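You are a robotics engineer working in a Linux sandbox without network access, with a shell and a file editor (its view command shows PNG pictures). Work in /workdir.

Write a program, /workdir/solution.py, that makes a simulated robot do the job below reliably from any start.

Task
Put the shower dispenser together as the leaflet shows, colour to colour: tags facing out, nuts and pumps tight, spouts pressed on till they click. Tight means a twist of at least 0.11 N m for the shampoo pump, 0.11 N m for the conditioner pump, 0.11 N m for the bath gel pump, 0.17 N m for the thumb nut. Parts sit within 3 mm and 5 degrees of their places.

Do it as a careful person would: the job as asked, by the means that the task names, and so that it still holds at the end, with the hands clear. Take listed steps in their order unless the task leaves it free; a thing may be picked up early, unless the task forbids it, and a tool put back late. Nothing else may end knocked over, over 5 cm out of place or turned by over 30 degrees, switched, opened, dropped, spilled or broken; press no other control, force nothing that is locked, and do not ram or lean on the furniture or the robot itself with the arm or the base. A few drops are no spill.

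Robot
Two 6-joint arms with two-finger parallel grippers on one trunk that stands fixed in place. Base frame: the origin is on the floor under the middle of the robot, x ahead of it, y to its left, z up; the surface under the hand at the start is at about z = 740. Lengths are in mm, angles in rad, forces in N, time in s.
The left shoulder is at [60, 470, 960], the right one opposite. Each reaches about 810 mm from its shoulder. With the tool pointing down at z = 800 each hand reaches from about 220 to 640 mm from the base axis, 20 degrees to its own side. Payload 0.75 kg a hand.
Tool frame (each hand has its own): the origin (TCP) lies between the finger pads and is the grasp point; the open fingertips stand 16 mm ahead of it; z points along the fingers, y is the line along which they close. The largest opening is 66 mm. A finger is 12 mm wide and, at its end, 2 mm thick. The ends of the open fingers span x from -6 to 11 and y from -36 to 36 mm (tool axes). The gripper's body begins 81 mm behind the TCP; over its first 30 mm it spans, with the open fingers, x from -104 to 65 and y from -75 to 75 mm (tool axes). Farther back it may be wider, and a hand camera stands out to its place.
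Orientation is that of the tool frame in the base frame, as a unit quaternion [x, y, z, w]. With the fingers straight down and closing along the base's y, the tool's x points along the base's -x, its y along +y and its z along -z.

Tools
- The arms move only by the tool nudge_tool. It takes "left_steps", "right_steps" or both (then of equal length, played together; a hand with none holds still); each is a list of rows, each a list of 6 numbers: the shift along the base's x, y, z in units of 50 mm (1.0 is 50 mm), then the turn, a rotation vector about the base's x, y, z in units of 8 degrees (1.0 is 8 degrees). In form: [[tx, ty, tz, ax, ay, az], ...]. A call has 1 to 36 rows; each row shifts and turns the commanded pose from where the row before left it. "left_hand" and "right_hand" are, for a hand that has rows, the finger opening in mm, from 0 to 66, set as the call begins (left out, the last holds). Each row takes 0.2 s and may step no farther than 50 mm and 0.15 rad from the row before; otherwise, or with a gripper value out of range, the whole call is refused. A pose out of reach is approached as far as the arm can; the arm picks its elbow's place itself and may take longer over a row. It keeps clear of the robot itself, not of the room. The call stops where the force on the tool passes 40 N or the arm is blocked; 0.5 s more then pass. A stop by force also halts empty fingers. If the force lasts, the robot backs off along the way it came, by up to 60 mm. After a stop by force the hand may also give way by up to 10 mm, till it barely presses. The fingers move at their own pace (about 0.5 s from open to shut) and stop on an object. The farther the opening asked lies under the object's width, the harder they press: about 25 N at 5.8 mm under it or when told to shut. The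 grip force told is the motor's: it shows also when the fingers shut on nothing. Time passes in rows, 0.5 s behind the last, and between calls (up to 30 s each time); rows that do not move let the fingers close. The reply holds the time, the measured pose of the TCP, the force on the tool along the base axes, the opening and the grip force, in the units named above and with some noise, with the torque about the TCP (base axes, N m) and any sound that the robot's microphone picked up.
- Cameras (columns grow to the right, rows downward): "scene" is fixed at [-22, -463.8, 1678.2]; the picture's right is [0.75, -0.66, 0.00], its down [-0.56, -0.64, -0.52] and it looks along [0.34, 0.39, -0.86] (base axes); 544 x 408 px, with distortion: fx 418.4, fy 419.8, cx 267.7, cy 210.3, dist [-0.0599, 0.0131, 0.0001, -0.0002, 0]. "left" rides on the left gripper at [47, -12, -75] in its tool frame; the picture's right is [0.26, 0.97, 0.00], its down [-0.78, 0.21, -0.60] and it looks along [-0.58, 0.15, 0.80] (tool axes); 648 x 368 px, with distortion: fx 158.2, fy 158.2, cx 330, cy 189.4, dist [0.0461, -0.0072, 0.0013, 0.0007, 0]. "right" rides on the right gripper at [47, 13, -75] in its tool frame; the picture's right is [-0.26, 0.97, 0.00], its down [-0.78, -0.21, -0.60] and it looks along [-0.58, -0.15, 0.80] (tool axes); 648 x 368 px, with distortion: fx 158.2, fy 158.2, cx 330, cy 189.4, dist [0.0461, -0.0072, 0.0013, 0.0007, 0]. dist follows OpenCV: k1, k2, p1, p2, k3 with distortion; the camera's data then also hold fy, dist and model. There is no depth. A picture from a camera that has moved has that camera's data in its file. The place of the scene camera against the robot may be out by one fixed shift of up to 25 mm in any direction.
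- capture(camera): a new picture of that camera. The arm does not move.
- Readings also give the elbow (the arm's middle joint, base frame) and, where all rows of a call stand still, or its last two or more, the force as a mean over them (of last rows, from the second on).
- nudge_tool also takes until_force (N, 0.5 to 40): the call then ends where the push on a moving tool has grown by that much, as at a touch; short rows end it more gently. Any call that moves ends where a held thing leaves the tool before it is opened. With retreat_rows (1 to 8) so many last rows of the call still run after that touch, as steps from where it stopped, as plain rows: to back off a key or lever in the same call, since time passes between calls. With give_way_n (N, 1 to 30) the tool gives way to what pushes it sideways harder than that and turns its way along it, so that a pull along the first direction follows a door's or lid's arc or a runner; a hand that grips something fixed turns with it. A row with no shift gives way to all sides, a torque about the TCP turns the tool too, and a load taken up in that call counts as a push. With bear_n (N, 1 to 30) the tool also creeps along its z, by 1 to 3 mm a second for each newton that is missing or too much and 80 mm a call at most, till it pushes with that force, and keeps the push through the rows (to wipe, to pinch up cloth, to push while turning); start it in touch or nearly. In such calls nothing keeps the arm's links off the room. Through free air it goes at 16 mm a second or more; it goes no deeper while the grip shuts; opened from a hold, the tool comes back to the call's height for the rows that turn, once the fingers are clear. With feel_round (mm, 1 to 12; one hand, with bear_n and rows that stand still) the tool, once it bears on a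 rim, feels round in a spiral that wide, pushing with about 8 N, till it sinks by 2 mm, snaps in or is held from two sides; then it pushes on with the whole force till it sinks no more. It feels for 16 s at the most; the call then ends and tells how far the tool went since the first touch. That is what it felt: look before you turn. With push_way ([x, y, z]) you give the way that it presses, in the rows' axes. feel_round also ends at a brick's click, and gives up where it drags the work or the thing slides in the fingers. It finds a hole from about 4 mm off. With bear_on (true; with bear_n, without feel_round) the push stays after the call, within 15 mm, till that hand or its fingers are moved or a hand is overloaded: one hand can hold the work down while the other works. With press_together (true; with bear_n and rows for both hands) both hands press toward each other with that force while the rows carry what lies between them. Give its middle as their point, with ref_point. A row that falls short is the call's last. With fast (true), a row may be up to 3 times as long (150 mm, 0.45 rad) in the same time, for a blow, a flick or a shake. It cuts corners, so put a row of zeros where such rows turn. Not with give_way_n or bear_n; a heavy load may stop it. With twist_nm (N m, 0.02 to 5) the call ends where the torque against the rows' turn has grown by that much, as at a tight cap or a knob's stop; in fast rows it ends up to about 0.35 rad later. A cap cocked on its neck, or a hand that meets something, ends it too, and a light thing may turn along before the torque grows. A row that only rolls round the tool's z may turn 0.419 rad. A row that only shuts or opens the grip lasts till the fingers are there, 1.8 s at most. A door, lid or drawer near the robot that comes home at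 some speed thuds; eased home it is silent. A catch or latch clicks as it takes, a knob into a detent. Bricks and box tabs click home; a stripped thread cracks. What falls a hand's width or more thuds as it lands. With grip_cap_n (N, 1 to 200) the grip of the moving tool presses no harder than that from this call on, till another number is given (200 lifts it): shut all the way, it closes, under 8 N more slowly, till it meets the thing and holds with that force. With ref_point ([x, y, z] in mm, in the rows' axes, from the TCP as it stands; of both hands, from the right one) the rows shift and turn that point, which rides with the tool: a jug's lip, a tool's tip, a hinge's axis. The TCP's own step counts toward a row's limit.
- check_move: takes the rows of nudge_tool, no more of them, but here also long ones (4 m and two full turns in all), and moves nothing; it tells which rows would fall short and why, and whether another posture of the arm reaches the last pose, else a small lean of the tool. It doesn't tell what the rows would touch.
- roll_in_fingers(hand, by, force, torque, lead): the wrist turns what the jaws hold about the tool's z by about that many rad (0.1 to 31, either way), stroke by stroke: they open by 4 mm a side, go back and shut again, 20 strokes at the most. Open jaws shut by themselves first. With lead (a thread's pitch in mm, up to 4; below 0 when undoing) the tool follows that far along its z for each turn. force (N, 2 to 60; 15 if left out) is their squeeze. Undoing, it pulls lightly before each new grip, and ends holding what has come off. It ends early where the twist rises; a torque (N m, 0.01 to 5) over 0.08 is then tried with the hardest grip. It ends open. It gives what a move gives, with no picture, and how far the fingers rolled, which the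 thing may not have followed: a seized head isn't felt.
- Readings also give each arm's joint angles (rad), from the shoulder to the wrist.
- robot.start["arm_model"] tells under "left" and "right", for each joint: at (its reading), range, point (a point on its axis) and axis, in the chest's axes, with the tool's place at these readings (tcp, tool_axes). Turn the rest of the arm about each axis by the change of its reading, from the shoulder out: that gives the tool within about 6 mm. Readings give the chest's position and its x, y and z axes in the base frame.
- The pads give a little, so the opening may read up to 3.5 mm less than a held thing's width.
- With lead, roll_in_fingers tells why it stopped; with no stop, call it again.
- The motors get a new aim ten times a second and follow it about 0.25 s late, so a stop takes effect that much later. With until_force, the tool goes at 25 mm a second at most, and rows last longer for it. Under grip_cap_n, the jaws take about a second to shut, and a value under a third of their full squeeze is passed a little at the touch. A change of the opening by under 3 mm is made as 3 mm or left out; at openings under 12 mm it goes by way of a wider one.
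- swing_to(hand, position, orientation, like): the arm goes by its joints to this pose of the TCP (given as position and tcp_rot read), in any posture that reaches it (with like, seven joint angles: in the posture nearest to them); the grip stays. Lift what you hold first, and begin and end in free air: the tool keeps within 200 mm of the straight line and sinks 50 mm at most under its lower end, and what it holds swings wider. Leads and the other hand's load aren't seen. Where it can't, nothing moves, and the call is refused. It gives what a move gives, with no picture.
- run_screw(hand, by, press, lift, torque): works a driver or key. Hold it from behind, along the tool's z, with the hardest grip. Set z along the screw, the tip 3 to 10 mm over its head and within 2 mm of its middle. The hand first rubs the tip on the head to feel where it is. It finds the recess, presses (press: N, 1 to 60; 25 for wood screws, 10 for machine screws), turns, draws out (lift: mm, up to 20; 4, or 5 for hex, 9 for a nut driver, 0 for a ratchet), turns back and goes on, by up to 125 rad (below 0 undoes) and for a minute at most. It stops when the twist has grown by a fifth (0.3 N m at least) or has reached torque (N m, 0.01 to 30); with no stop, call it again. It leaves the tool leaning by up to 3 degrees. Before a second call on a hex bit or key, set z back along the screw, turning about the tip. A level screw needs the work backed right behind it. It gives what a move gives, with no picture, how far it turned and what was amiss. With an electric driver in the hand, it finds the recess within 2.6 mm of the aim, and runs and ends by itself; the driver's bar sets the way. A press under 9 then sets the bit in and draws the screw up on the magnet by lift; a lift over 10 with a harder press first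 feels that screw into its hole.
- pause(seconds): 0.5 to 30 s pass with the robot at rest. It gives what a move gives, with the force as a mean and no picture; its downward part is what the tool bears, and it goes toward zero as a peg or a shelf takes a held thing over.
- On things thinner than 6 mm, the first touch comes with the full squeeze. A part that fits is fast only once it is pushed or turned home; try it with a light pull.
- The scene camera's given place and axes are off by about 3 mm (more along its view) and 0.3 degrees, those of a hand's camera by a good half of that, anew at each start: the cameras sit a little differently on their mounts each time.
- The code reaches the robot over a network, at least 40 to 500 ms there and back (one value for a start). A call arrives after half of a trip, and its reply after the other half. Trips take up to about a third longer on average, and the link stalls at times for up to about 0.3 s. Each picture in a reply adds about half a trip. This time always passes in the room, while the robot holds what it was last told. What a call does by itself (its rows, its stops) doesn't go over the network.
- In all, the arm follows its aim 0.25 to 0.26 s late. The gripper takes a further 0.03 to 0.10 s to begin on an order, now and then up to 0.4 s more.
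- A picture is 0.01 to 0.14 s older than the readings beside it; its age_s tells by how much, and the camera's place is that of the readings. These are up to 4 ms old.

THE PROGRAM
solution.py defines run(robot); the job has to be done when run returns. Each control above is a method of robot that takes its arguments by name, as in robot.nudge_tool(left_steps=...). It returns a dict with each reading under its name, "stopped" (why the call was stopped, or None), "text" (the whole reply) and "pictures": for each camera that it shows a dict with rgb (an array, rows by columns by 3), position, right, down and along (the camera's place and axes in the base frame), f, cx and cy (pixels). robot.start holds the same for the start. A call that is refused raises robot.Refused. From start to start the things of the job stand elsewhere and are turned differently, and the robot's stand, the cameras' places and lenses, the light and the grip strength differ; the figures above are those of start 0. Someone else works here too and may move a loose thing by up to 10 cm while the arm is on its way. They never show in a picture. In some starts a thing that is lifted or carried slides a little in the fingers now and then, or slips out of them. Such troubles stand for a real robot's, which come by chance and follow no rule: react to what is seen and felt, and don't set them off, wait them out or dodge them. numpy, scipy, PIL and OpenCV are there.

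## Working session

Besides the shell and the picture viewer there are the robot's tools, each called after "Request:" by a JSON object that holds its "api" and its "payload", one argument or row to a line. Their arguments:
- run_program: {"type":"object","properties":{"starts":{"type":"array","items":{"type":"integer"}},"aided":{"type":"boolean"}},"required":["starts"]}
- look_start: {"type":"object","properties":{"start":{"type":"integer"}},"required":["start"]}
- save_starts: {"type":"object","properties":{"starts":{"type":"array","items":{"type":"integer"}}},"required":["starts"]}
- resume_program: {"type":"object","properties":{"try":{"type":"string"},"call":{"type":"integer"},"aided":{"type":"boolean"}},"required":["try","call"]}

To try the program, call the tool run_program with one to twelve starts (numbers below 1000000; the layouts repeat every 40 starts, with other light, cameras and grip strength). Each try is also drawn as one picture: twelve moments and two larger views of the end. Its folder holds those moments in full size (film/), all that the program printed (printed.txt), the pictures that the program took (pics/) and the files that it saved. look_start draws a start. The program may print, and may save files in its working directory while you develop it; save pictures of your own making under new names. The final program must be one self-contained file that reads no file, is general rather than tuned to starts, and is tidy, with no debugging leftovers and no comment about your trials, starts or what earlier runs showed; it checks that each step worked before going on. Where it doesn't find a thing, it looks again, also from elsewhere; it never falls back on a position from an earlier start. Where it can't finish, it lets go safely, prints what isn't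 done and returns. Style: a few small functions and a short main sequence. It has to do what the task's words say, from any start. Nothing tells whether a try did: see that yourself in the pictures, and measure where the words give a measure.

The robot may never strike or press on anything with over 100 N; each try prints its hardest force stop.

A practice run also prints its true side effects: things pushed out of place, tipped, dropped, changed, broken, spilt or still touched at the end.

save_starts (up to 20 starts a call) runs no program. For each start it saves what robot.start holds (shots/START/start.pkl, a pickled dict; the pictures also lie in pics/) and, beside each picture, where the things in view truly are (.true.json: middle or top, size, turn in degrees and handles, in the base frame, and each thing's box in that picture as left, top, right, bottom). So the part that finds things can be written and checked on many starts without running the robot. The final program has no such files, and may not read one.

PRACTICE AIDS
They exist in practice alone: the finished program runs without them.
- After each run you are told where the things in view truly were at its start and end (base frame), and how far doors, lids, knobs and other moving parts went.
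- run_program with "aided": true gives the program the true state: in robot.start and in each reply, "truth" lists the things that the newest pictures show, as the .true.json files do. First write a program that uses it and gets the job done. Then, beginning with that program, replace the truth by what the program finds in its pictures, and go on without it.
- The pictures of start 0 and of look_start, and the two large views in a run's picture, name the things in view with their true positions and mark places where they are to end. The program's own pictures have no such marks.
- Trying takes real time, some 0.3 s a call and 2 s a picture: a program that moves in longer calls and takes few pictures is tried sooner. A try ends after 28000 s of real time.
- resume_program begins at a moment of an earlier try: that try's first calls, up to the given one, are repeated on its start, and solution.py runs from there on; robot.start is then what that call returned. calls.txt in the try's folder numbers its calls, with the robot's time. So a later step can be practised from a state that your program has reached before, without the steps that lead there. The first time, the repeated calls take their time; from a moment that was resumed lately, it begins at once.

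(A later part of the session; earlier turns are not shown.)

```bash
cd /workdir/src; cat e_plan.py
```

```text
from d_arm import *  # DEV

# ---------------------------------------------------------------- keeping clear

GRIPPER_BLOCKS = ((-19, 19, -75.5, 75.5, -99, -78), (-36, 19, -21, 21, -135, -88), (-112, -60, -25, 25, -136, -94),
                  (-60, -36, -12, 12, -135, -114), (19, 66, -28, 28, -94, -69), (-32, 32, -32, 32, -200, -135))
ROBOT_BASE = (-300, 168, -650, 650, 0, 833, 0)
BASE_MARGIN, MARGIN = 11.0, np.array([0.1, 0.035, 0.1, 0.1, 0.08, 0.1])
PARKED_HAND = {"left": (120, 390, 390, 600, 1070, 1400, 0), "right": (120, 390, -600, -390, 1070, 1400, 0)}


def skin(corners, step=9.0):
    """Points all over the hull of some corners."""
    points = []
    for a, b, c in corners[ConvexHull(corners).simplices]:
        n = int(max(norm(a - b), norm(b - c), norm(c - a)) / step) + 1
        points += [a + (b - a) * i / n + (c - a) * j / n for i in range(n + 1) for j in range(n + 1 - i)]
    points = np.r_[corners, points]
    return points[np.unique((points / step * 1.3).round(), axis=0, return_index=True)[1]]


@lru_cache(None)
def gripper_skin(opening):
    wedge = np.r_[box(-4, 9, 0, 2.5, 16, 16), box(26, 26, 6, 29, -43, -56), box(-29, -29, 6, 29, -50, -58), box(-19, 19, 7, 28, -76, -76)]
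    pair = [skin((wedge + [0, opening / 2, 0]) * [1, s, 1], 6.0) for s in (-1, 1)]
    return np.vstack(pair + [skin(box(*block), 12.0) for block in GRIPPER_BLOCKS])


def in_reach(arm, tool):
    return norm(tool[:3, 3] - tool[:3, 2] * HAND - SHOULDER[arm.side]) < UPPER + FOREARM


def leaning(tool):
    return 1.2 * np.arccos(min(1, -tool[2, 2]))


class Room:
    """What a hand has to keep off: the robot itself, and some things, given as (thing, pose); and the x of the table's edge."""

    def __init__(self, poses, edge=0.0):
        self.poses, self.edge = poses, edge
        placed = [(np.eye(4), s) for s in (*PARKED_HAND.values(), ROBOT_BASE)]
        placed += [(pose, s) for thing, pose in poses for s in thing.solids]
        solids = np.array([s for _, s in placed], float)
        self.half, self.grown = (solids[:, 1:6:2] - solids[:, 0:6:2]) / 2, solids[:, 6]
        self.into = np.array([inv(pose @ shift(*c)) for (pose, _), c in zip(placed, solids[:, 0:6:2] + self.half)])
        self.strains = {}

    def distances(self, points, which):
        into = self.into[which]
        out = np.maximum(abs(into[:, :3, :3] @ points.T + into[:, :3, 3:]) - self.half[which][:, :, None], 0) ** 2
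        return np.sqrt(np.maximum(np.sqrt(out[:, 0] + out[:, 1]) - self.grown[which][:, None], 0) ** 2 + out[:, 2])

    def distance(self, points, side="left", cap=40.0):
        """How far each point is from the nearest solid, as far as one arm is concerned."""
        near = self.distances(points[::max(1, len(points) // 50)], slice(None)).min(1) < cap + 30
        near[list(PARKED_HAND).index(side)] = False
        return self.distances(points, near).min(0, initial=cap)

    def clearance(self, arm, q, opening, load=None):
        """How far the hand, the forearm and a load (points in the tool's frame) stay from everything.

        The fingertips count as farther off than they are, since they are meant to come close.
        """
        f = arm.calibration.trunk(arm.side) @ frames(arm.side, q + arm.calibration.bend(arm.side, q))
        hand = gripper_skin(2 * round(opening / 2))
        points = apply(f[6], hand)
        if points[:, 0].min() < ROBOT_BASE[1] + 50:
            over = np.maximum(apply(forward(arm.side, q), hand)[:, ::2] - ROBOT_BASE[1::4], 0)
            if norm(over, axis=1).min() < BASE_MARGIN:
                return 0.0
        free = np.minimum(self.distance(points, arm.side, 30), points[:, 2] - TABLE)
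        least = (free * np.interp(hand[:, 2], [-20, 5], [1, 5])).min()
        least = min(least, self.distance(np.linspace(f[2, :3, 3], f[3, :3, 3], 10), arm.side, 68).min() - 38)
        if load is not None:
            points = apply(f[6], load)
            least = min(least, self.distance(points, arm.side).min(), points[:, 2].min() - TABLE)
        return least

    def strain(self, arm, tool, opening, way):
        """What speaks against coming to a tool pose from `way` off; infinite where it cannot be done."""
        if not in_reach(arm, tool):
            return np.inf
        key = (arm.side, opening, (np.r_[tool.ravel(), way].round(2) + 0.0).tobytes())
        if key not in self.strains:
            self.strains[key], path, free = np.inf, [], np.inf
            for offset in (0 * way, way / 2, way, -3 * UP):
                path.append(arm.joints(shift(*offset) @ tool, MARGIN))
                if path[-1] is None or abs(path[-1] - path[0]).max() > 1.0:
                    return np.inf
            for q in path[:3]:
                free = min(free, self.clearance(arm, q, opening))
                if free < 2.5:
                    return np.inf
            _, _, elbow, _, wrist, _ = np.min(path, 0)
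            self.strains[key] = (12 / free + 6 * max(0, 0.65 - elbow) + 6 * max(0, 0.6 - wrist) + 40 * max(0, path[0][1] - 1.1)
                                 + 0.15 * abs(path[0][[3, 5]]).sum() + leaning(tool))
        return self.strains[key]


def load_points(thing, pose):
    return apply(pose, thing.model.points[::max(1, len(thing.model.points) // 250)])


def home(arm, x=270):
    out = np.sign(SHOULDER[arm.side][1])
    return inverse(arm.side, shift(x, 500 * out, 1090) @ tool_down(-0.5 * out))


def ways_up(arm, q):
    """Stops that lead from some joint readings up into free air, ever higher."""
    yield [q]
    tool = forward(arm.side, q)
    for height in (45, 100, 170, 250):
        wrist = tool[:3, 3] - tool[:3, 2] * HAND - SHOULDER[arm.side] + height * UP
        inward = min(0, np.sqrt(max(598 ** 2 - wrist[2] ** 2, 150 ** 2)) - norm(wrist[:2])) * unit(wrist[:2])
        stop = inverse(arm.side, shift(*inward, height) @ tool)
        if stop is not None and abs(stop - q).max() < 1.8:
            yield [q, np.clip(stop, JOINT_LOW + 0.03, JOINT_HIGH - 0.03)]


def wander(arm, trees, clear, tries):
    """Grow two trees of ways by random steps till they can be joined; gives the stops from one root to the other."""
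    rng = np.random.default_rng(0)
    for k in range(tries):
        own, other = trees[k % 3 // 2], trees[1 - k % 3 // 2]
        way = own[rng.integers(len(own), size=2).max()]
        step = rng.normal(size=6) * np.repeat(rng.random(2) * [80, 0.5], 3)
        q = arm.joints(moved(arm.tool(way[-1]), step))
        if q is not None and abs(q - way[-1]).max() < 1.5 and clear([way[-1], q]):
            own += [way + up for up in islice(ways_up(arm, q), 0, None, 3) if clear(up)]
            meet = min(other, key=lambda way: norm(way[-1] - own[-1][-1]) * rng.uniform(1, 1.5))
            if clear([own[-1][-1], meet[-1]]):
                rest, stops = (own[-1] + meet[::-1])[::1 if own is trees[0] else -1], []
                while len(rest) > 1:
                    stops.append(rest[0])
                    rest = rest[max((j for j in range(2, len(rest)) if clear([rest[0], rest[j]])), default=1):]
                return stops + rest
    return None


def route(room, arm, start, goal, opening, thing=None, in_hand=None, tries=0):
    """Joint readings, one a row, that lead clear of everything from start to goal; None if none are found."""
    load = None if thing is None else load_points(thing, in_hand)
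    ends = [(forward(arm.side, q)[:3, 3], room.clearance(arm, q, opening, load)) for q in (start, goal)]
    upright = isinstance(thing, Refill) and max(tilt_of(forward(arm.side, q) @ in_hand) for q in (start, goal)) + 0.25

    @lru_cache(None)
    def leg(a, b, straight=False):
        if a > b:
            return leg(b, a) and leg(b, a)[::-1]
        rows, since = [np.array(a)], 0.0
        for q in arm.sweep(np.array(a), np.array(b), 10.5, straight) or [None]:
            if q is None or upright and tilt_of(forward(arm.side, q) @ in_hand) > upright:
                return None if straight else leg(a, b, True)
            at, free = forward(arm.side, q)[:3, 3], room.clearance(arm, q, opening, load)
            if free < min(12 if tries else 18, *(0.7 * own + 0.06 * norm(at - end) - 1 for end, own in ends)):
                return None
            since += 10.5
            if since >= min(42, 1.6 * free):
                rows, since = rows + [q], 0.0
        return rows + [np.array(b)] * (since > 0)

    def clear(stops):
        return all(leg(tuple(a), tuple(b)) for a, b in zip(stops, stops[1:]))

    trees = [list(filter(clear, ways_up(arm, q))) for q in (start, goal)]
    ways = sorted(product(enumerate(trees[0]), enumerate(trees[1])), key=lambda pair: pair[0][0] + pair[1][0])
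    ways = (out + middle + into[::-1] for middle, ((_, out), (_, into)) in product(([], [home(arm, 400)], [home(arm)]), ways))
    stops = next(filter(clear, ways), None) or wander(arm, trees, clear, tries)
    return stops and [q for a, b in zip(stops, stops[1:]) for q in leg(tuple(a), tuple(b))[1:]]


# ---------------------------------------------------------------- choosing hand and grip

Hold = namedtuple("Hold", "cost arm grip width pose way then", defaults=[None] * 3)
SET_DOWN = 6.5
WIDE, NARROW = 16, 10


def way_up(thing, pose, grip, ledges=()):
    """The rise from a grip that takes the fingers clear of the thing, and the thing clear of its ledges."""
    return UP * max(thing.top(pose) - pose[2] @ grip[:, 3] + 45, max(ledges, default=0) + 20)


def ranked(room, holds, spare):
    """Those of some holds that an open hand can come to, each with its strain added, the cheapest first."""
    queue = [(hold.cost + leaning(hold.pose @ hold.grip) + 0.4, False, k) for k, hold in enumerate(holds)]
    heapify(queue)
    while queue:
        cost, final, k = heappop(queue)
        hold = holds[k]
        if final:
            yield hold._replace(cost=cost)
        else:
            strain = room.strain(hold.arm, hold.pose @ hold.grip, min(66, hold.width + spare), hold.way)
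            if strain < np.inf:
                heappush(queue, (hold.cost + strain, True, k))


def all_holds(arms, thing):
    return [Hold(cost, arm, grip, width) for (cost, grip, width), arm in product(thing.grips, arms)]


def takes(room, holds, thing, pose):
    """Those of the holds by which a thing can be taken from a pose, from above or along the fingers.

    A grip is made a little shallower where the fingertips would meet what the thing lies on.
    """
    pose = shift(z=max(0, TABLE - thing.bottom(pose))) @ pose
    options = []
    for hold, askew in product(holds, (0, *thing.askew) if thing.top(pose) < TABLE + 90 else [0]):
        tool = pose @ hold.grip @ PADS @ turn(0, askew * DEG) @ inv(PADS)
        if tool[2, 2] < -0.5 and in_reach(hold.arm, tool):
            half = min(66, hold.width + WIDE) / 2 + 2.5
            tips = apply(tool, box(-4, 9, -half, half, 16, 16)[::2]) + np.arange(7)[:, None, None] * UP
            free = np.minimum(room.distance(tips.reshape(-1, 3), cap=2).reshape(7, 4), tips[:, :, 2] - TABLE).min(1)
            for rise in np.flatnonzero(free > 0.9)[:1]:
                grip = inv(pose) @ shift(z=rise) @ pose @ hold.grip
                first = Hold(hold.cost + rise ** 2 / 16 + abs(askew) / 4, hold.arm, grip, hold.width, shift(z=rise) @ tool @ inv(grip), way_up(thing, pose, grip))
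                options += [first] + [first._replace(cost=first.cost + 2, way=10 * UP - 55 * tool[:3, 2])] * int(tool[2, 2] > -0.95)
    return ranked(room, options, WIDE)


def puts(room, holds, thing, goal, ledges=()):
    """Those of the holds by which a thing can be put down at a goal, or in a pose that looks the same."""
    goals, ways = [goal @ spin for spin in thing.alike], [way_up(thing, goal, hold.grip, ledges) for hold in holds]
    return ranked(room, [Hold(*hold[:4], pose, way, hold) for hold, way in zip(holds, ways) for pose in goals
                         if pose[2] @ hold.grip[:, 2] < 0.1], NARROW)


def free_spots(room, thing, rest, near):
    """Poses just above the bare table with room around them, those near to a point first."""
    rest = shift(*-apply(rest, thing.model.centre)[:2]) @ rest
    yaws = np.arange(0, 2 * np.pi / (len(thing.alike) if rest[2, 2] > 0.9 else 1), np.pi / 4)
    spots = []
    for x, y, yaw in product(range(225, 600, 35), range(-525, 526, 35), yaws):
        pose = on_table(x, y, yaw, SET_DOWN) @ rest
        points = load_points(thing, pose)[::10]
        free = min(room.distance(np.r_[points, points + 70 * UP], cap=60).min(), points[:, 0].min() - room.edge - 25)
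        if free > 18:
            spots.append((np.hypot(x - near[0], 2 * (y - near[1])) / 2 - 3 * free, pose))
    return [pose for _, pose in sorted(spots, key=itemgetter(0))]


def usual_holds(arms, thing):
    return [hold for hold in all_holds(arms, thing) if hold.cost <= 2]


def set_downs(room, holds, thing, onward, near):
    """Ways to set a thing down on the table so that one of the onward holds can take it again, if possible upright."""
    found = []
    for rest in (rest for rest in thing.rests if holds and onward and thing.bottom(rest) < 2):
        for k, spot in enumerate(free_spots(room, thing, rest, near)[:400] if not found else ()):
            for put in islice(puts(room, holds[:12], thing, spot), 1):
                found += [put._replace(cost=put.cost + take.cost + 3) for take in islice(takes(room, onward, thing, shift(z=-SET_DOWN) @ spot), 1)]
            if k > 40 and len(found) > 15:
                break
    return sorted(found, key=itemgetter(0))[:6]


def transfers(room, arms, holds, thing, goal):
    """Ways to bring a held thing to a goal, or else to a spot where it can be gripped anew, the best first."""
    def direct(some, count):
        firm = [hold._replace(cost=hold.cost + thing.shy * max(0, -hold.grip[2, 0])) for hold in some if hold.width > thing.firm - 6]
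        return list(islice(puts(room, firm, thing, goal, thing.ledges), count))

    found = direct(holds, 6)
    if not found or found[0].cost > 11:
        onward = [put for hold in usual_holds(arms, thing) for put in direct([hold], 1)]
        found += set_downs(room, holds, thing, onward, (250, 0))
    return sorted(found, key=itemgetter(0))


def best_stroke(room, arms, thing, place):
    """How to turn a part on its thread with the least ado: (worth, arm, grip, first angle, last angle)."""
    height, width = thing.hold
    angles, best = np.arange(-24, 25) * 15 * DEG, (0,)
    for lean, arm in product(range(0, 61, 6), arms):
        grip = shift(z=height + 3 * ramp(lean, 0, 30)) @ tool_down(0, lean * DEG) @ shift(z=-PADS[2, 3])
        low, last = None, None
        for angle in angles if best[0] < (6 if lean < 12 else 3.2) / (1 + lean / 40) else ():
            tool = place @ turn(2, angle) @ grip
            q = arm.joints(tool) if room.strain(arm, tool, width + NARROW, 30 * UP) < 8 else None
            low = angle if q is None or last is None or abs(q - last).max() > 0.6 else max(low, angle - 5.5)
            last = q
            best = max(best, ((angle - low) / (1 + lean / 40), arm, grip, angle, low), key=itemgetter(0))
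    return best


# ---------------------------------------------------------------- making room


AWKWARD = 11.0
FOOTPRINT = np.array(list(product(np.linspace(-145, 145, 25), np.linspace(-55, 55, 10), [5.0])))


def covered(poses, part):
    """Whether one of some things lies on a part."""
    return Room(poses).distance(load_points(part, shift(z=12) @ part.pose)).min() == 0


def take_cost(arms, poses, part):
    """How awkward it is to take a part from among some other things."""
    if covered([(thing, pose) for thing, pose in poses if isinstance(thing, Pump)], part):
        return 50.0
    return next(takes(Room(poses), all_holds(arms, part), part, part.pose), [99.0])[0]


def dragged(pose, point, pull):
    """The poses that the holder goes through when it is dragged by one of its points."""
    poses, count = [pose], int(norm(pull) / 14) + 1
    for _ in range(count):
        x, y, _ = poses[-1][:3, :3] @ point
        spin = (x * pull[1] - y * pull[0]) / count / (x * x + y * y + 140 ** 2)
        poses.append(moved(poses[-1], [pull[0] / count + spin * y, pull[1] / count - spin * x, 0, 0, 0, spin]))
    return poses


def remoteness(pose, parts):
    """How badly the places of some parts lie for the hands, with the holder at a pose. The plate is hard to hand over."""
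    total = max(0, 270 - apply(pose, FOOTPRINT)[:, 0].min()) / 10
    for part in parts:
        far = [norm((pose @ part.place)[:2, 3] - shoulder[:2]) for shoulder in SHOULDER.values()]
        if isinstance(part, Plate) or len(parts) == 1:
            total += np.interp(far[int(part.pose[1, 3] < 0)], [560, 630, 1000], [0, 8, 160])
        else:
            total += max(0, min(far) - 575) / (8 if isinstance(part, Nut) else 25)
    return total


def in_the_way(parts, way):
    """Those of some loose parts that the holder meets on a way, or comes too close to at its end."""
    passed, reached = (cKDTree(np.vstack([apply(pose, FOOTPRINT)[:, :2] for pose in poses])) for poses in (way, way[-1:]))
    spots = {part: load_points(part, part.pose)[::4, :2] for part in parts}
    return [part for part in parts if passed.query(spots[part])[0].min() < 7 or len(way) > 1 and reached.query(spots[part])[0].min() < 18]


def pulls(room, arms, holder, parts):
    """Ways to drag the holder, the best for fitting some parts first: (cost, hold, poses on the way)."""
    fixed = Room([(thing, pose) for thing, pose in room.poses if isinstance(thing, (Fixture, Plate))])
    free = min(14, fixed.distance(apply(holder.pose, FOOTPRINT)).min() - 1)
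    loose = [thing for thing, _ in room.poses if thing.place is not None and thing.seat is None]
    holds = {(hold.arm, round(hold.grip[0, 3] / 100)): hold for hold in list(takes(room, all_holds(arms, holder), holder, holder.pose))[::-1]}
    queue = []
    for length, angle, hold in product((30, 60, 90, 130, 180), range(0, 360, 20), holds.values()):
        way = dragged(holder.pose, hold.grip[:3, 3], apply(turn(2, angle * DEG), (length, 0, 0)))
        if apply(way[-1], FOOTPRINT)[:, 0].min() > room.edge + 30:
            heappush(queue, (remoteness(way[-1], parts) + 3 + length / 150 + hold.cost / 5, False, len(queue), hold, way))
    while queue:
        cost, final, k, hold, way = heappop(queue)
        if final:
            yield cost, hold, way
        elif all(fixed.distance(apply(pose, FOOTPRINT)).min() > free for pose in way) and can_drag(room, holder, hold, way):
            heappush(queue, (cost + 3 * len(in_the_way(loose, way)), True, k, hold, way))


def can_drag(room, thing, hold, way):
    """Whether a hand can go along with a thing and what sits on it."""
    def then(step):
        return Room([(other, step @ pose if other is thing or thing.seat is not None and other.seat is not None else pose) for other, pose in room.poses])
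    return all(then(pose @ inv(way[0])).strain(hold.arm, pose @ hold.grip, hold.width + NARROW, hold.way) < 9 for pose in way[:0:-3])


def slides(room, arms, stand, goals):
    """For those of some poses to which a hand can slide the pump stand: (hold, poses on the way)."""
    holds = list(islice(takes(room, all_holds(arms, stand), stand, stand.pose), 30))
    for way in ([stand.pose, *line(stand.pose, goal, 12)] for goal in goals):
        yield from islice(((hold, way) for hold in holds if can_drag(room, stand, hold, way)), 1)


def stand_shifts(room, arms, stand, part):
    """Ways to slide the pump stand aside, so that a part is easier to take: (cost, hold, poses on the way)."""
    others = [(thing, pose) for thing, pose in room.poses if thing not in (stand, part)]
    around, found = Room([*others, (part, part.pose)]), []
    goals = [moved(stand.first_pose, [*apply(turn(2, angle * DEG), (length, 0, 0)), 0, 0, yaw * DEG])
             for (length, yaw), angle in product(((35, 0), (35, 18), (35, -18), (75, 0), (120, 0)), range(0, 360, 30))]
    for hold, way in slides(room, arms, stand, goals):
        touches = [(around.distance(load_points(stand, pose)) < 4).sum() for pose in way]
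        cost = max(touches) - touches[0] + norm(gap(stand.first_pose, way[-1]) * [1, 1, 0, 0, 0, 100]) / 20
        found.append((take_cost(arms, [*others, (stand, way[-1])], part) + cost, hold, way))
    return sorted(found, key=itemgetter(0))
```

```bash
cd /workdir/src; cat d_arm.py
```

```text
from c_vision import *  # DEV

# ---------------------------------------------------------------- calibration and arm control


JITTER = np.array([1.2, 1.8, 2.5, 2.5, 3, 3.5]) / 1000
STIFFNESS = np.array([43, 265, 227, 78, 37, 10.4]) * 1000


class Trouble(Exception):
    """A step that did not work."""


class Stopped(Trouble):
    """A move that the robot ended early."""


class Moved(Trouble):
    """The holder has been moved."""


class OutOfReach(Trouble):
    """A step for which there is no room."""


class Calibration:
    """Kalman filter over what the joint readings hide, with the holder as its landmark.

    For each arm: six joint offsets, six droops under weight, the camera's shift and turn on its
    mount and the shoulder's on the trunk. Then the holder's x, y and yaw.
    """

    PART = {"left": slice(0, 24), "right": slice(24, 48)}

    def __init__(self):
        arm = np.r_[np.array([1.2, 1.2, 1.2, 2.5, 1.5, 2.5]) * DEG, np.array([0, 0.05, 0.1, 0.3, 0.3, 0]) * DEG,
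                    1.7, 1.7, 2.4, [0.2 * DEG] * 3, 3, 3, 2, [0.3 * DEG] * 3]
        self.x = np.zeros(51)
        self.cov = np.diag(np.r_[arm, arm, 0, 0, 0] ** 2)

    def state(self, side, x=None):
        return (self.x if x is None else x)[self.PART[side]].reshape(4, 6)

    def holder(self, x=None):
        return on_table(*(self.x if x is None else x)[48:])

    def loosen_holder(self, by, pose=None):
        """Allow for the holder standing that many mm off."""
        self.cov[48:, 48:] += np.diag([by, by, by / 150]) ** 2
        if pose is not None:
            self.x[48:] = *pose[:2, 3], yaw_of(pose)

    def bend(self, side, q, x=None):
        offsets, droops = self.state(side, x)[:2]
        return offsets + droops * weight_torque(q)

    def trunk(self, side, x=None):
        return shift(*SHOULDER[side]) @ pose_of(self.state(side, x)[3]) @ shift(*-SHOULDER[side])

    def tool(self, side, q, x=None):
        return self.trunk(side, x) @ forward(side, q + self.bend(side, q, x))

    def mount(self, arm, x=None):
        return arm.mount @ pose_of(self.state(arm.side, x)[2])

    def camera(self, picture, x=None):
        return self.tool(picture.arm.side, picture.q, x) @ self.mount(picture.arm, x)

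    def loosen_joints(self, side):
        """Allow for what the model misses from one posture to the next."""
        offsets = np.arange(6) + self.PART[side].start
        self.cov[offsets, offsets] += (0.05 * DEG) ** 2

    def learn(self, expected, fit):
        """Take in a fit in the camera's frame; expected(x) is the pose that a state foretells for it.

        A miss that is too large to be the arm's is put down to the holder having been moved.
        """
        def miss(x):
            return six_of(inv(fit.pose) @ expected(x))
        noise = inv(fit.information + np.eye(6) * 1e-6) * 3 + np.diag(np.r_[[0.3] * 3, [0.1 * DEG] * 3] ** 2)
        x = self.x
        for _ in range(3):
            now = miss(x)
            slopes = np.array([(miss(x + e * 1e-5) - now) / 1e-5 for e in np.eye(len(x))]).T
            if x is self.x: surprise = now @ inv(slopes @ self.cov @ slopes.T + noise) @ now  # DEV
            if x is self.x and now @ inv(slopes @ self.cov @ slopes.T + noise) @ now > 35:
                self.loosen_holder(norm(now * [1, 1, 0, 0, 0, 150]))
            gain = self.cov @ slopes.T @ inv(slopes @ self.cov @ slopes.T + noise)
            x = self.x - gain @ (now + slopes @ (self.x - x))
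        note('learn', fit.share, fit.count, 'before', miss(self.x) / UNITS, 'holder', x[48:] / [1, 1, DEG], 'chi', round(surprise))  # DEV
        self.x, self.cov = x, self.cov - gain @ slopes @ self.cov


class Arm:
    """Moves one arm through joint angles, allowing for the slack that friction leaves in each joint."""

    def __init__(self, robot, side, calibration):
        self.robot, self.side, self.calibration = robot, side, calibration
        self.sounds, self.held, self.in_hand, self.parked = "", None, None, False
        self.take(robot.start)
        self.slack, self.slack_cov = np.ones((6, 2)), np.array([np.diag([0, 0.2]) ** 2] * 6)
        self.start_anew()
        self.mount = inv(forward(side, self.q)) @ Picture(robot.start["pictures"][side]).given
        self.pictures = 0

    def start_anew(self):
        """The robot has made the measured pose its commanded one."""
        self.aim, self.heading, self.slack[:, 0] = self.q + self.sag(self.q), np.zeros(6), 0
        self.slack_cov[:, 0, 0] += 0.003 ** 2
        self.bare_slack = self.slack.copy()

    def take(self, reply):
        side = self.side
        q = np.delete(reply[side + "_joint angles"], 2) * ([1] * 6 if side == "right" else [-1, 1, 1, -1, 1, -1])
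        read = shift(*reply[side + "_position"])
        read[:3, :3] = Rotation.from_quat(reply[side + "_tcp_rot"]).as_matrix()
        fine = inverse(side, moved(read, gap(read, forward(side, q)) * [0, 0, 0, 0.5, 0.5, 0.5]))
        self.q = q if fine is None or abs(fine - q).max() > 0.05 else fine
        self.opening, self.grip = reply[side + "_gripper_width"], reply[side + "_grasp_force"]
        self.reply, self.sounds = reply, self.sounds + str(reply.get("heard") or "")

    def tool(self, q=None):
        return self.calibration.tool(self.side, self.q if q is None else q)

    def joints(self, tool, margin=0.03):
        """The joint readings at which the tool truly has this pose; None where it cannot."""
        q = inverse(self.side, inv(self.calibration.trunk(self.side)) @ tool)
        if q is not None:
            q = q - self.calibration.bend(self.side, q - self.calibration.state(self.side)[0])
            if np.all((q > JOINT_LOW + margin) & (q < JOINT_HIGH - margin)):
                return q
        return None

    def path(self, tools):
        """Joint readings for some poses; the arm waits out those that it cannot reach."""
        path = [self.q]
        for tool in tools:
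            q = self.joints(tool, -0.03)
            path.append(path[-1] if q is None else q)
        return path[1:]

    def play(self, q):
        return ([2.2, 10.5, 7.5, 2, 3.5, 3] + [0, 1.25, 0, 3, 3, 0] * abs(weight_torque(q))) / 1000

    def sag(self, q):
        return [0, -3.3, -1.2, -5, -5, 0] * weight_torque(q) / 1000

    def aim_for(self, q):
        return q + self.sag(q) + self.slack[:, 0] + self.slack[:, 1] * self.heading * self.play(q)

    def send(self, aims, opening=None, **options):
        rows = []
        for a, b in zip([self.aim, *aims], aims):
            step = gap(forward(self.side, a), forward(self.side, b))
            only_rolls = abs(b - a)[:5].max() < 1e-6
            n = int(max(norm(step[:3]) / 49, norm(step[3:]) / (0.41 if only_rolls else 0.147))) + 1
            rows += [(step / n / [50, 50, 50, 8 * DEG, 8 * DEG, 8 * DEG]).tolist()] * n
        if opening is not None:
            options[self.side + "_hand"] = float(opening)
        for i in range(0, len(rows), 36):
            self.take(self.robot.nudge_tool(**{self.side + "_steps": rows[i:i + 36]}, **options))
            if self.reply["stopped"]:
                note('STOPPED', self.reply["stopped"])  # DEV
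                self.start_anew()
                raise Stopped(f"the {self.side} arm was stopped: {self.reply['stopped']}")
        self.aim = np.array(aims[-1])
        if any(key.startswith(self.side + " hand out of reach") for key in self.reply):
            raise Trouble(f"the {self.side} arm fell short")

    def follow(self, path, push=None, **options):
        """Go through joint readings, one a row: in touch with a push (N), or in free air, which tells more about the slack."""
        start, aims = self.q, []
        for a, b, force in zip([start, *path], path, np.broadcast_to(0 if push is None else push, (len(path), 3))):
            self.heading = np.where(abs(b - a) > 2e-4, np.sign(b - a), self.heading)
            aims.append(self.aim_for(b) + force @ jacobian(self.side, b)[:3] / STIFFNESS)
        self.send(aims + aims[-1:], **options)
        if push is None:
            travel = min(abs(self.q - start).max(), 0.5)
            for j, (lag, play) in enumerate(zip(self.aim - self.q - self.sag(self.q), self.play(self.q))):
                cov = self.slack_cov[j] + np.diag([play * 0.15, 0.03]) ** 2 * (travel + 0.05)
                h = np.array([1, self.heading[j] * play])
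                gain = cov @ h / (h @ cov @ h + JITTER[j] ** 2)
                self.slack[j] += gain * (lag - h @ self.slack[j])
                self.slack_cov[j] = cov - np.outer(gain, h @ cov)

    def sweep(self, a, b, step=42.0, straight=False):
        """Joint readings from a to b, evenly spaced in the joints or along the tool's straight way."""
        if straight:
            path = [self.joints(tool, -0.03) for tool in line(self.tool(a), self.tool(b), step)]
            return None if any(q is None for q in path) or abs(np.diff([a, *path], axis=0)).max() > 0.3 else path
        tools = [forward(self.side, a + (b - a) * t) for t in np.linspace(0, 1, 7)]
        fastest = max(max(norm(g[:3]), norm(g[3:]) * 330) for g in map(gap, tools, tools[1:])) * 6
        return list(np.linspace(a, b, int(fastest / step) + 2)[1:])

    def go(self, goal, step=25.0, push=None):
        """Go straight to a pose; with a push (N), bear down with that much at the end."""
        path = self.path(line(self.tool(), goal, step))
        self.follow(path, None if push is None else np.linspace(0, -push * UP, len(path) + 1)[1:])

    def settle(self, goal, within=0.8, tries=4):
        """Correct till the tool is that near to a pose."""
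        for k in range(tries):
            miss = gap(self.tool(), goal)
            if norm(miss * [1, 1, 0.4, 30, 30, 30]) < within:
                break
            self.go(goal)
        note('settle', k, gap(self.tool(), goal) / [1, 1, 1, DEG, DEG, DEG])  # DEV

    def swing(self, axis, grip, first, last, step, **options):
        """Carry a grip round the z of `axis` from one angle to another."""
        path, aims = self.path([axis @ turn(2, a) @ grip for a in np.linspace(first, last, int(abs(last - first) / step) + 2)]), []
        for a, b in zip(path, path[1:]):
            self.heading = np.clip((b - a) / step / 0.02, -1, 1)
            aims.append(self.aim_for(b))
        self.send(aims, **options)

    def angle_round(self, axis, grip, first, last):
        """At which angle of a swing the tool stands."""
        angles = np.linspace(first, last, 25)
        paths = [(self.joints(axis @ turn(2, a) @ grip, -0.1), a) for a in angles]
        near = min((norm(q - self.q), a) for q, a in paths if q is not None)[1]
        return near + yaw_of(inv(axis @ turn(2, near)) @ self.tool() @ inv(grip))

    def outward(self):
        """The level directions away from the shoulder and round it."""
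        out = unit((self.tool()[:3, 3] - SHOULDER[self.side]) * [1, 1, 0])
        return out, np.cross(UP, out)

    def rake(self, tool, size, rock):
        """Bear down and zigzag across a pose, away from the shoulder: that way the joints leave the hand free to drop."""
        (out, aside), phases = self.outward(), np.r_[0, 0, np.linspace(0, 7 * np.pi, 29)]
        path = self.path([moved(tool, [*size * ((a / 10 - 1) * out + np.sin(a) * aside), 0, 0, rock * np.sin(a * 4 / 7)]) for a in phases])
        self.follow(path, 0.3 * (out + np.outer(np.cos(phases), aside)) - 3 * UP)

    def hold(self, thing, in_hand=None):
        """Note what the fingers hold now; its weight changes the slack."""
        self.held, self.in_hand, self.held_width, self.tries = thing, in_hand, self.opening, 0
        if thing is None:
            self.slack = self.bare_slack
        else:
            self.bare_slack = self.slack.copy()
            self.slack_cov[1:5, 0, 0] += 0.004 ** 2 * isinstance(thing, (Refill, Plate))

    def relax(self, opening=None):
        """Stop pushing any way."""
        self.heading = np.zeros(6)
        self.send([self.aim_for(self.q)] * 2, opening)

    def jaws(self, opening):
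        """Open or shut the fingers, and wait till they are there."""
        self.relax(opening)
        for _ in range(3):
            if self.grip < 12 if opening == 0 else abs(self.opening - opening) > 3:
                self.send([self.aim])

    def look(self):
        picture = Picture(self.robot.capture(camera=self.side)["pictures"][self.side])
        self.pictures += 1
        mount = inv(forward(self.side, self.q)) @ picture.given
        self.mount = moved(self.mount, gap(self.mount, mount) / self.pictures)
        self.q = inverse(self.side, picture.given @ inv(self.mount))
        picture.arm, picture.q = self, self.q
        picture.screens = [(fingers(round(self.opening)), inv(self.calibration.mount(self)))]
        return picture
```

```bash
cd /workdir/src; cat c_vision.py
```

```text
from b_models import *  # DEV

# ---------------------------------------------------------------- fitting shapes to pictures


class Picture:
    """One picture, with the camera's pose as it was given and the things known to stand in the way."""

    def __init__(self, data):
        self.rgb = np.ascontiguousarray(data["rgb"], np.uint8)
        self.size = np.array(self.rgb.shape[1::-1])
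        self.focal = np.array([data["f"], data.get("fy", data["f"])])
        self.centre = np.array([data["cx"], data["cy"]]) - 0.5
        self.dist = np.array(data.get("dist", np.zeros(5)), float)
        u, _, v = np.linalg.svd(np.array([data["right"], data["down"], data["along"]], float).T)
        self.given = shift(*data["position"])
        self.given[:3, :3] = u @ v
        self.screens = []

    def pixels(self, points):
        """Where points of the camera's frame show."""
        z = np.maximum(points[..., 2], 1e-3)
        x, y = points[..., 0] / z, points[..., 1] / z
        r = np.minimum(x * x + y * y, 6.5)
        k1, k2, p1, p2 = self.dist[:4]
        g = 1 + k1 * r + k2 * r * r
        xy = np.stack([x * g + 2 * p1 * x * y + p2 * (r + 2 * x * x), y * g + p1 * (r + 2 * y * y) + 2 * p2 * x * y], -1)
        return np.clip(xy * self.focal + self.centre, -9e3, 9e3)

    def rays(self, pixels):
        xy = ((np.asarray(pixels, float) - self.centre) / self.focal).reshape(-1, 1, 2)
        xy = cv2.undistortPointsIter(xy, np.eye(3), self.dist, None, None, (3, 30, 1e-8))[:, 0]
        return unit(np.c_[xy, np.ones(len(xy))])

    def shows(self, points, screens=None, border=3):
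        """Which points of the camera's frame are in the picture and not hidden."""
        uv = self.pixels(points)
        ok = (points[:, 2] > 10) & np.all((uv > border) & (uv < self.size - 1 - border), 1)
        reach, rays = norm(points, axis=1), unit(points)
        for model, pose in self.screens if screens is None else screens:
            near = ok & (norm(np.cross(rays, apply(pose, model.centre)), axis=1) < model.radius)
            if near.any():
                ok[near] = model.cast(inv(pose)[:3, 3], rays[near] @ pose[:3, :3])[0] > reach[near] - 1
        return ok


@lru_cache(4)
def smoothed(picture):
    """The picture a little blurred: as it is, and in linear light."""
    levels = np.linspace(0, 1, 256, dtype=np.float32)
    return [cv2.GaussianBlur(cv2.LUT(picture.rgb, 255 * levels ** power), (0, 0), 0.6) for power in (1, 2.2)]


def sample(image, pixels):
    return cv2.remap(image, pixels.astype(np.float32), None, cv2.INTER_LINEAR, borderMode=cv2.BORDER_REPLICATE)


HUE = {"green": (-0.7, 1.6, -0.9), "pink": (0.7, -1.6, 0.9), "yellow": (0.2, 0.75, -2.7)}


def likeness(colours, material):
    """For rows of colours taken across an edge: a number that falls where the material ends."""
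    r, g, b = np.moveaxis(colours, -1, 0)
    light = r + g + b + 15
    level = light.mean(-1, keepdims=True)
    if material == "black":
        return -light / level
    if material == "white":
        return 3 * b / level
    if material == "bright":
        return -np.cumsum(norm(np.diff(colours, axis=-2, prepend=colours[..., :1, :]), axis=-1), -1) / level
    return {"green": 2 * (g - r), "pink": 2 * (r + b - 2 * g), "yellow": r + g - 2 * b}.get(material, 3 * (b - r)) / light


def visible_outline(picture, model, pose, screens=None):
    """Outline of a model at `pose` in the camera's frame: its points, pixels, normals and materials."""
    i, out, material = model.outline(inv(pose)[:3, 3])
    points, out = apply(pose, model.points[i]), out @ pose[:3, :3].T
    uv = picture.pixels(points)
    along = unit(picture.pixels(points + model.tangent[i] @ pose[:3, :3].T * 0.1) - uv)
    normal = along[:, ::-1] * [1, -1]
    normal *= np.sign(np.sum(normal * (picture.pixels(points + out * 0.1) - uv), 1))[:, None]
    keep = np.unique(np.c_[(uv / 1.5).round(), normal.round()], axis=0, return_index=True)[1]
    aside = out * norm(points, axis=1)[:, None] * 2 / picture.focal[0]
    for s in (-1, 1):
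        keep = keep[picture.shows((points + s * aside)[keep], screens)]
    return model.points[i[keep]], uv[keep], normal[keep], material[keep]


def nearest_edges(picture, uv, normal, material, reach):
    """Along each normal: how far off the best edge of that material lies, and how sure it is (0 to 1)."""
    steps = np.arange(-reach - 1.5, reach + 1.6, 0.5)
    line = uv[:, None] + normal[:, None] * steps[:, None]
    beside = (normal[:, ::-1] * [0.8, -0.8])[:, None]
    soft, linear = (sum(sample(image, line + s * beside) for s in (-1, 0, 1)) / 3 for image in smoothed(picture))
    like = np.zeros(soft.shape[:2])
    for m in set(material):
        like[material == m] = likeness(soft[material == m], m)
        if m in HUE:
            linear[material == m] += (linear[material == m] @ HUE[m])[..., None] * HUE[m]
    slope = norm(linear[:, 1:-3] - linear[:, 3:-1] + linear[:, :-4] - linear[:, 4:], axis=2)
    peak = (slope[:, 1:-1] >= slope[:, :-2]) & (slope[:, 1:-1] > slope[:, 2:])
    steps = steps[3:-3]
    score = np.where(peak, np.minimum(like[:, 1:-5] - like[:, 5:-1], 0.6), 0) * np.exp(-0.5 * (steps / reach) ** 2)
    row, best = np.arange(len(uv)), score.argmax(1)
    a, b, c = (slope[row, best + k] for k in range(3))
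    offset = steps[best] + np.clip(0.25 * (a - c) / np.minimum(a - 2 * b + c, -1e-6), -0.25, 0.25)
    return offset, np.clip((score[row, best] - 0.04) / 0.12, 0, 1)


class Fit:
    """The pose that lays a model's outline on the edges of one or more views.

    A view is (picture, pose of the reference frame in the camera's, screens); `spread` is how far
    the guess may be off along and about the axes of the frame `about`, by default its own.
    """

    def __init__(self, views, model, guess, spread, reaches=(6, 4, 3, 2), about=None):
        self.pose, self.share, self.count, self.information = guess, 0.0, 0, np.zeros((6, 6))
        about = guess if about is None else about
        inner, x, prior = inv(about) @ guess, np.zeros(6), np.diag(1 / np.square(spread))
        for reach in reaches:
            pairs, sure = [], []
            for picture, frame, screens in views:
                points, uv, normal, material = visible_outline(picture, model, frame @ about @ pose_of(x) @ inner, screens)
                if len(uv):
                    offset, weight = nearest_edges(picture, uv, normal, material, reach)
                    pairs.append((picture, frame @ about, apply(inner, points), uv + normal * offset[:, None], normal))
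                    sure.extend(weight)
            self.shown = len(sure)
            if len(sure) < 8:
                return
            for softness in (0.5, 0.35, 0.25):
                miss = self.misses(pairs, x + np.eye(7, 6) * 1e-4)
                miss, slopes = miss[6], (miss[:6] - miss[6]) / 1e-4
                weight = np.array(sure) / (1 + (miss / (reach * softness)) ** 2) * 2 / reach ** 2
                information = slopes * weight @ slopes.T
                x -= np.linalg.solve(information + prior, slopes @ (weight * miss) + prior @ x)
        hit = (np.array(sure) > 0) & (abs(self.misses(pairs, [x])[0]) < 1.2)
        self.pose, self.share, self.count, self.information = about @ pose_of(x) @ inner, hit.mean(), hit.sum(), information

    def worth(self):
        return self.count / (self.shown + 20)

    @staticmethod
    def misses(pairs, sixes):
        steps = np.array([pose_of(x) for x in sixes])
        out = []
        for picture, frame, points, edge, normal in pairs:
            poses = (frame @ steps).transpose(0, 2, 1)
            out.append(np.sum((picture.pixels(points @ poses[:, :3, :3] + poses[:, 3:, :3]) - edge) * normal, -1))
        return np.hstack(out)


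def fit_on_table(views, thing, guess, off):
    """Fit a resting thing that may be `off` mm from the guess."""
    spread = [off, off, 1.5, thing.rock, thing.rock, off / thing.model.radius]
    fit = Fit(views, thing.model, guess, spread, (7, 5, 4, 3, 2), shift(*guess[:3, 3]))
    fit.pose = thing.turned_like(fit.pose, guess)
    return fit


def contrast(picture, model, poses):
    """For some poses in the camera's frame, all near the first: how well the outline lies on changes of colour."""
    points, _, normal, material = visible_outline(picture, model, poses[0])
    if not len(points):
        return np.zeros(len(poses))
    poses = np.transpose(poses, (0, 2, 1))
    uv = picture.pixels(points @ poses[:, :3, :3] + poses[:, 3:, :3])
    colours = np.stack([sample(smoothed(picture)[0], uv + step * normal) for step in (-3, -1, 1)], -2)
    change = np.tanh(4 * norm(np.diff(np.log(colours + 10), axis=-2), axis=-1))
    if material[0] in HUE:
        inside = likeness(colours, material[0])[..., 0]
        change[..., 1] *= ramp(inside / max(0.05, np.percentile(inside[0], 75)), 0.1, 0.4)
    return (change @ [-0.2, 1]).mean(1)


def fit_by_contrast(picture, hand, model, guess, spread):
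    """The pose in the hand of a part that is shiny or stands before its own colour.

    spread: how far it may have slid along the tool's axes, swung between the pads and turned about itself.
    """
    def pose(x):
        return shift(*x[:3]) @ swung(guess, x[3]) @ turn(2, x[4])
    rng, best = np.random.default_rng(0), np.zeros((30, 5))
    for step in 0.6 * 0.8 ** np.arange(14):
        trials = np.r_[best, np.repeat(best, 12, 0) + step * rng.standard_cauchy((360, 5))]
        score = contrast(picture, model, [hand @ pose(x * spread) for x in trials]) - 0.02 * norm(trials, axis=1)
        best = trials[np.argsort(-score)[:30]]
    return pose(best[0] * spread)


def fit_by_edges(view, thing, guess):
    """The pose of a part in the hand. It is taken to have slid or swung only if that fits clearly better."""
    def sharpness(fit):
        return contrast(view[0], thing.model, [view[1] @ fit.pose])[0]

    fit, down = Fit([view], thing.model, guess, [1.2, 0.3, 0.4, 0.008, 0.008 + thing.swing / 10, 0.015], about=PADS), -guess[:3, 2]
    for good, swing, steps in ((0.7, 0, [0]), (0.7, thing.swing, [-1, 0, 1]), (0.55, thing.swing, [-6, -5, -4, -3, -2, 2, 3, 4, 5, 6])):
        if fit.share < good:
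            guesses = [shift(*slid) @ swung(guess, k * swing) for slid, k in product((0 * down, 4.5 * down, 4.5 * UP), steps)]
            fits = [Fit([view], thing.model, other, [2, 0.3, 0.6, 0.008, 0.008 + swing, 0.015], (8, 6, 4, 3, 2), PADS) for other in guesses]
            fit = max((other for other in fits if other.worth() > fit.worth() + 0.1 and sharpness(other) > sharpness(fit)), key=Fit.worth, default=fit)
    note('edges', fit.share, fit.count)  # DEV
    return thing.turned_like(fit.pose, guess) if fit.share > 0.45 else guess


# ---------------------------------------------------------------- finding things by their colours

LEVELS = np.array([4, 11, 17, 24, 31, 50, 75, 100, 118, 160, 215])
WOOD = np.array([0.23, -0.35])
WHOLE_TABLE = (160, 920, -635, 650)  # DEV


def ramp(values, none, full):
    return np.clip((values - none) / (full - none), 0, 1)


def colour_maps(picture):
    """For each material, how much each pixel looks like it (0 to 255), with the wood as white balance."""
    r, g, b = np.moveaxis(np.log(smoothed(picture)[0] + 8), -1, 0)
    red, blue, light = r - g, b - g, g - 4.8
    wood = np.hypot(red - WOOD[0], blue - WOOD[1]) < 0.12
    if wood.mean() > 0.03:
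        red, blue, light = (c - np.float32(np.median(c[wood]) - w) for c, w in zip((red, blue, light), (*WOOD, 0)))
    grey = ramp(np.hypot(red, blue), 0.33, 0.18)
    maps = {"green": ramp(red, -0.1, -0.2) * ramp(blue, -0.15, -0.35), "pink": ramp(red + blue, 0.1, 0.28),
            "yellow": ramp(blue + 1.5 * red - 0.2 * light, -0.09, -0.22) * ramp(red, 0.04, 0.12), "steel": grey,
            "wood": ramp(np.hypot(red - WOOD[0], blue - WOOD[1]), 0.18, 0.1),
            "white": grey * ramp(light, -0.5, 0.1), "slate": grey * ramp(light, 0.4, -0.1), "black": grey * ramp(light, -0.4, -0.9)}
    return {material: (image * 255).astype(np.uint8) for material, image in maps.items()}


def blot(picture, mask, points):
    """Clear the mask where the hull of some points of the camera's frame shows."""
    points = points[points[:, 2] > 0.3 * norm(points, axis=1)]
    if len(points):
        hull = cv2.convexHull(picture.pixels(points).round().astype(np.int32))
        cv2.polylines(cv2.fillConvexPoly(mask, hull, 0), [hull], True, 0, 4)


def spread_out(points, count):
    """Some of the points, as far apart as they can be."""
    chosen, far = [], np.full(len(points), np.inf)
    while len(chosen) < count and far.max(initial=0) > 3:
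        chosen.append(points[far.argmax()])
        far = np.minimum(far, norm(points - chosen[-1], axis=1))
    return chosen


def probes(model, rest):
    """For each material of a resting thing, points in and around it: (level, x and y, weight)."""
    rng, edge, out = np.random.default_rng(0), apply(rest, model.points), {}
    levels = LEVELS + max(0, edge[:, 2].min() // 15 * 15)
    for material in sorted(set(model.material) - {"bright", "unseen", "none"}):
        own = model.material[model.piece] == material
        a = np.sort(rng.choice(np.flatnonzero(own), 6000))
        b = a[np.lexsort((rng.random(len(a)), model.piece[a]))]
        inside = edge[a] + (edge[b] - edge[a]) * rng.uniform(0.05, 0.5, (len(a), 1))
        around = edge[a] + 7 * unit(rng.normal(size=inside.shape) * [1, 1, 0])
        around = around[cKDTree(np.r_[inside, edge[a]][:, :2]).query(around[:, :2])[0] > 5]
        depth = cKDTree(around[:, :2]).query(inside[:, :2])[0]
        for points, weight in ((inside[depth > 6.5], 1), (around, -1)):
            level = levels[abs(points[:, 2:] - levels).argmin(1)]
            chosen = spread_out(np.c_[points[:, :2], level][abs(points[:, 2] - level) < 3.6], 60)
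            out.setdefault(material, []).extend((p[2], p[:2], weight / len(chosen)) for p in chosen)
    return out


class Finder:
    """Lays the colours of some pictures over the table, level by level, and scans them for a shape."""

    def __init__(self, pictures, cameras, area):
        self.pictures, self.cameras, self.area = pictures, cameras, area
        self.maps = [colour_maps(p) for p in pictures]
        self.open = [{kind: np.full(p.size[::-1], 255, np.uint8) for kind in (*BAY, "grey", "high", "low")} for p in pictures]
        for picture, masks in zip(pictures, self.open):
            for (model, pose), kind in product(picture.screens, ("high", "low")):
                for k in range(len(model.pieces)):
                    blot(picture, masks[kind], apply(pose, model.points[model.piece == k]))

    def rule_out(self, thing):
        """Let nothing else be found in the pixels that a known thing explains or hides."""
        for k, (material, _) in enumerate(thing.model.pieces):
            points = apply(thing.pose, thing.model.points[thing.model.piece == k])
            for picture, camera, masks in zip(self.pictures, self.cameras, self.open):
                blot(picture, masks.get(material, masks["grey"]), apply(inv(camera), points))
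                blot(picture, masks["low"], apply(inv(camera), points[points[:, 2] > TABLE + 36]))

    def layer(self, material, level, cell, pad):
        """The share of the views that show the material, for each cell at that height."""
        x, y = (np.arange(low + (1.5 - pad) * cell, high + (pad + 4) * cell, 4 * cell) for low, high in (self.area[:2], self.area[2:]))
        grid = np.stack(np.meshgrid(x, y, TABLE + level, indexing="ij"), -1)[:, :, 0]
        total = np.zeros((2, 4 * len(x), 4 * len(y)), np.float32)
        for picture, camera, maps, masks in zip(self.pictures, self.cameras, self.maps, self.open):
            points = apply(inv(camera), grid)
            weight = (points[..., 2] > 0.3 * norm(points, axis=-1)) * (300 / np.clip(norm(points, axis=-1), 200, 600)) ** 3
            uv, weight = (cv2.resize(a.astype(np.float32), None, fx=4, fy=4) for a in (picture.pixels(points), weight))
            weight *= cv2.remap(masks.get(material, masks["grey"]) & masks["low" if level < 36 else "high"], uv, None, cv2.INTER_NEAREST)
            total[0] += weight * cv2.remap(maps[material], uv, None, cv2.INTER_LINEAR)
            total[1] += weight
        return cv2.GaussianBlur(((total[0] / 255 + 3) / (total[1] + 10)) ** 2, (0, 0), 0.5)

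    def table_edge(self):
        """The x at which the wood begins."""
        rows = (self.layer("wood", 0, 5.0, 0) > 0.5).sum(1)
        return self.area[0] + 5.0 * np.argmax(rows > 0.3 * rows.max())

    def scan(self, thing, rest, count=4):
        """The likeliest poses of a thing that rests in a given way, each with its score."""
        cell, spots = (3.0 if thing.model.radius < 80 else 6.0), probes(thing.model, rest)
        pad = int(max(norm(xy) for group in spots.values() for _, xy, _ in group) / cell) + 2
        layers = {(m, level): self.layer(m, level, cell, pad) for m in spots for level in {spot[0] for spot in spots[m]}}
        nx, ny = (int((high - low) / cell) for low, high in (self.area[:2], self.area[2:]))
        span = 2 * np.pi / (len(thing.alike) if abs(rest[2, 2]) > 0.9 else 1)
        best, best_yaw = np.zeros((nx, ny), np.float32), np.zeros((nx, ny))
        for yaw in np.arange(0, span, 2 / pad):
            score, spin = 1, turn(2, yaw)[:2, :2] / cell
            for material, group in spots.items():
                match = np.zeros((nx, ny), np.float32)
                for level, xy, weight in group:
                    i, j = (spin @ xy + pad).round().astype(int)
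                    cv2.scaleAdd(layers[material, level][i:i + nx, j:j + ny], weight, match, match)
                score = score * np.maximum(match if material == thing.model.material[0] else 0.4 + match, 0)
            best_yaw[score > best] = yaw
            best = np.maximum(best, score)
        found = []
        for _ in range(count):
            i, j = np.unravel_index(best.argmax(), best.shape)
            found.append((best[i, j], on_table(self.area[0] + i * cell, self.area[2] + j * cell, best_yaw[i, j]) @ rest))
            cv2.circle(best, (int(j), int(i)), 6, 0, -1)
        return found

    def best_views(self, points, others):
        """The views that show some points best."""
        views = []
        for picture, camera in zip(self.pictures, self.cameras):
            seen = apply(inv(camera), points[::len(points) // 30])
            screens = picture.screens + [(other.model, inv(camera) @ other.pose) for other in others]
            shown = picture.shows(seen, screens).mean() if picture.shows(seen, []).mean() > 0.3 else 0
            views.append((shown ** 2 / norm(seen, axis=1).mean(), (picture, inv(camera), screens)))
        return [view for worth, view in sorted(views, key=lambda v: -v[0])[:3] if worth > 0]

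    def find(self, thing, rests, others, least):
        """The best pose for a thing at which that share of its outline is seen; None if there is none."""
        best = (0.03, None)
        for score, pose in sorted((c for rest in rests for c in self.scan(thing, rest)), key=lambda c: -c[0])[:8]:
            score *= 0.3 ** any(norm(gap(pose, wrong)[:2]) < 15 for wrong in thing.not_at)
            if score > max(best[0], 0.4 * (least < 0.4)):
                fit = fit_on_table(self.best_views(apply(pose, thing.model.points), others), thing, pose, 6)
                if fit.share > least and score * fit.share ** 2 > best[0]:
                    best = (score * fit.share ** 2, fit.pose)
                    self.last = np.array([score, fit.share])  # DEV
        return best[1]

    def find_propped(self, thing, others):
        """The pose of a coloured part that lies any way up, on or against other things; None if there is none."""
        model, cell, rng, fits = thing.model, 3.0, np.random.default_rng(0), []
        space = np.stack([self.layer(model.material[0], z, cell, 0) for z in np.arange(0, 230, cell)], -1)
        corner, body = np.array([self.area[0], self.area[2], TABLE]), model.points[model.material[model.piece] == model.material[0]]
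        core, turns = 0.85 * (rng.choice(body, 90) - body.mean(0)), Rotation.random(1500, 0)
        blobs = gaussian_filter(space, np.median(core.std(0)) / cell, mode="constant")
        for _ in range(3):
            peak = np.array(np.unravel_index(blobs.argmax(), blobs.shape))
            views = self.best_views(corner + cell * peak + core / 2, others) if blobs.max() > 0.03 else []
            blobs[tuple(slice(max(0, k - 12), k + 12) for k in peak)] = 0
            spots, cores = np.tile(peak * 1.0, (1500, 1)), core @ turns.inv().as_matrix() / cell
            for step in (2, 2, 1.5, 1.5, 1, 1, 1, 0.5, 0.5, 0.5):
                trials = np.array([spots, spots + step * rng.normal(size=spots.shape)])
                score = map_coordinates(space, np.moveaxis(trials[:, :, None] + cores, -1, 0), order=0).mean(2)
                spots = trials[score.argmax(0), range(1500)]
            for k in np.argsort(-score.max(0))[:120 * bool(views)]:
                about = shift(*corner + cell * spots[k])
                guess = about @ pose_of([0, 0, 0, *turns[k].as_rotvec()]) @ shift(*-body.mean(0))
                fits.append(Fit(views, model, guess, [5, 5, 5, 0.3, 0.3, 0.3], (7, 7, 5, 4, 3, 2), about))
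        best = max(fits, key=Fit.worth, default=None)
        if best: note('propped', thing.name, best.share, best.count, six_of(best.pose) / UNITS)  # DEV
        return best.pose if best and best.worth() > 0.47 else None
```

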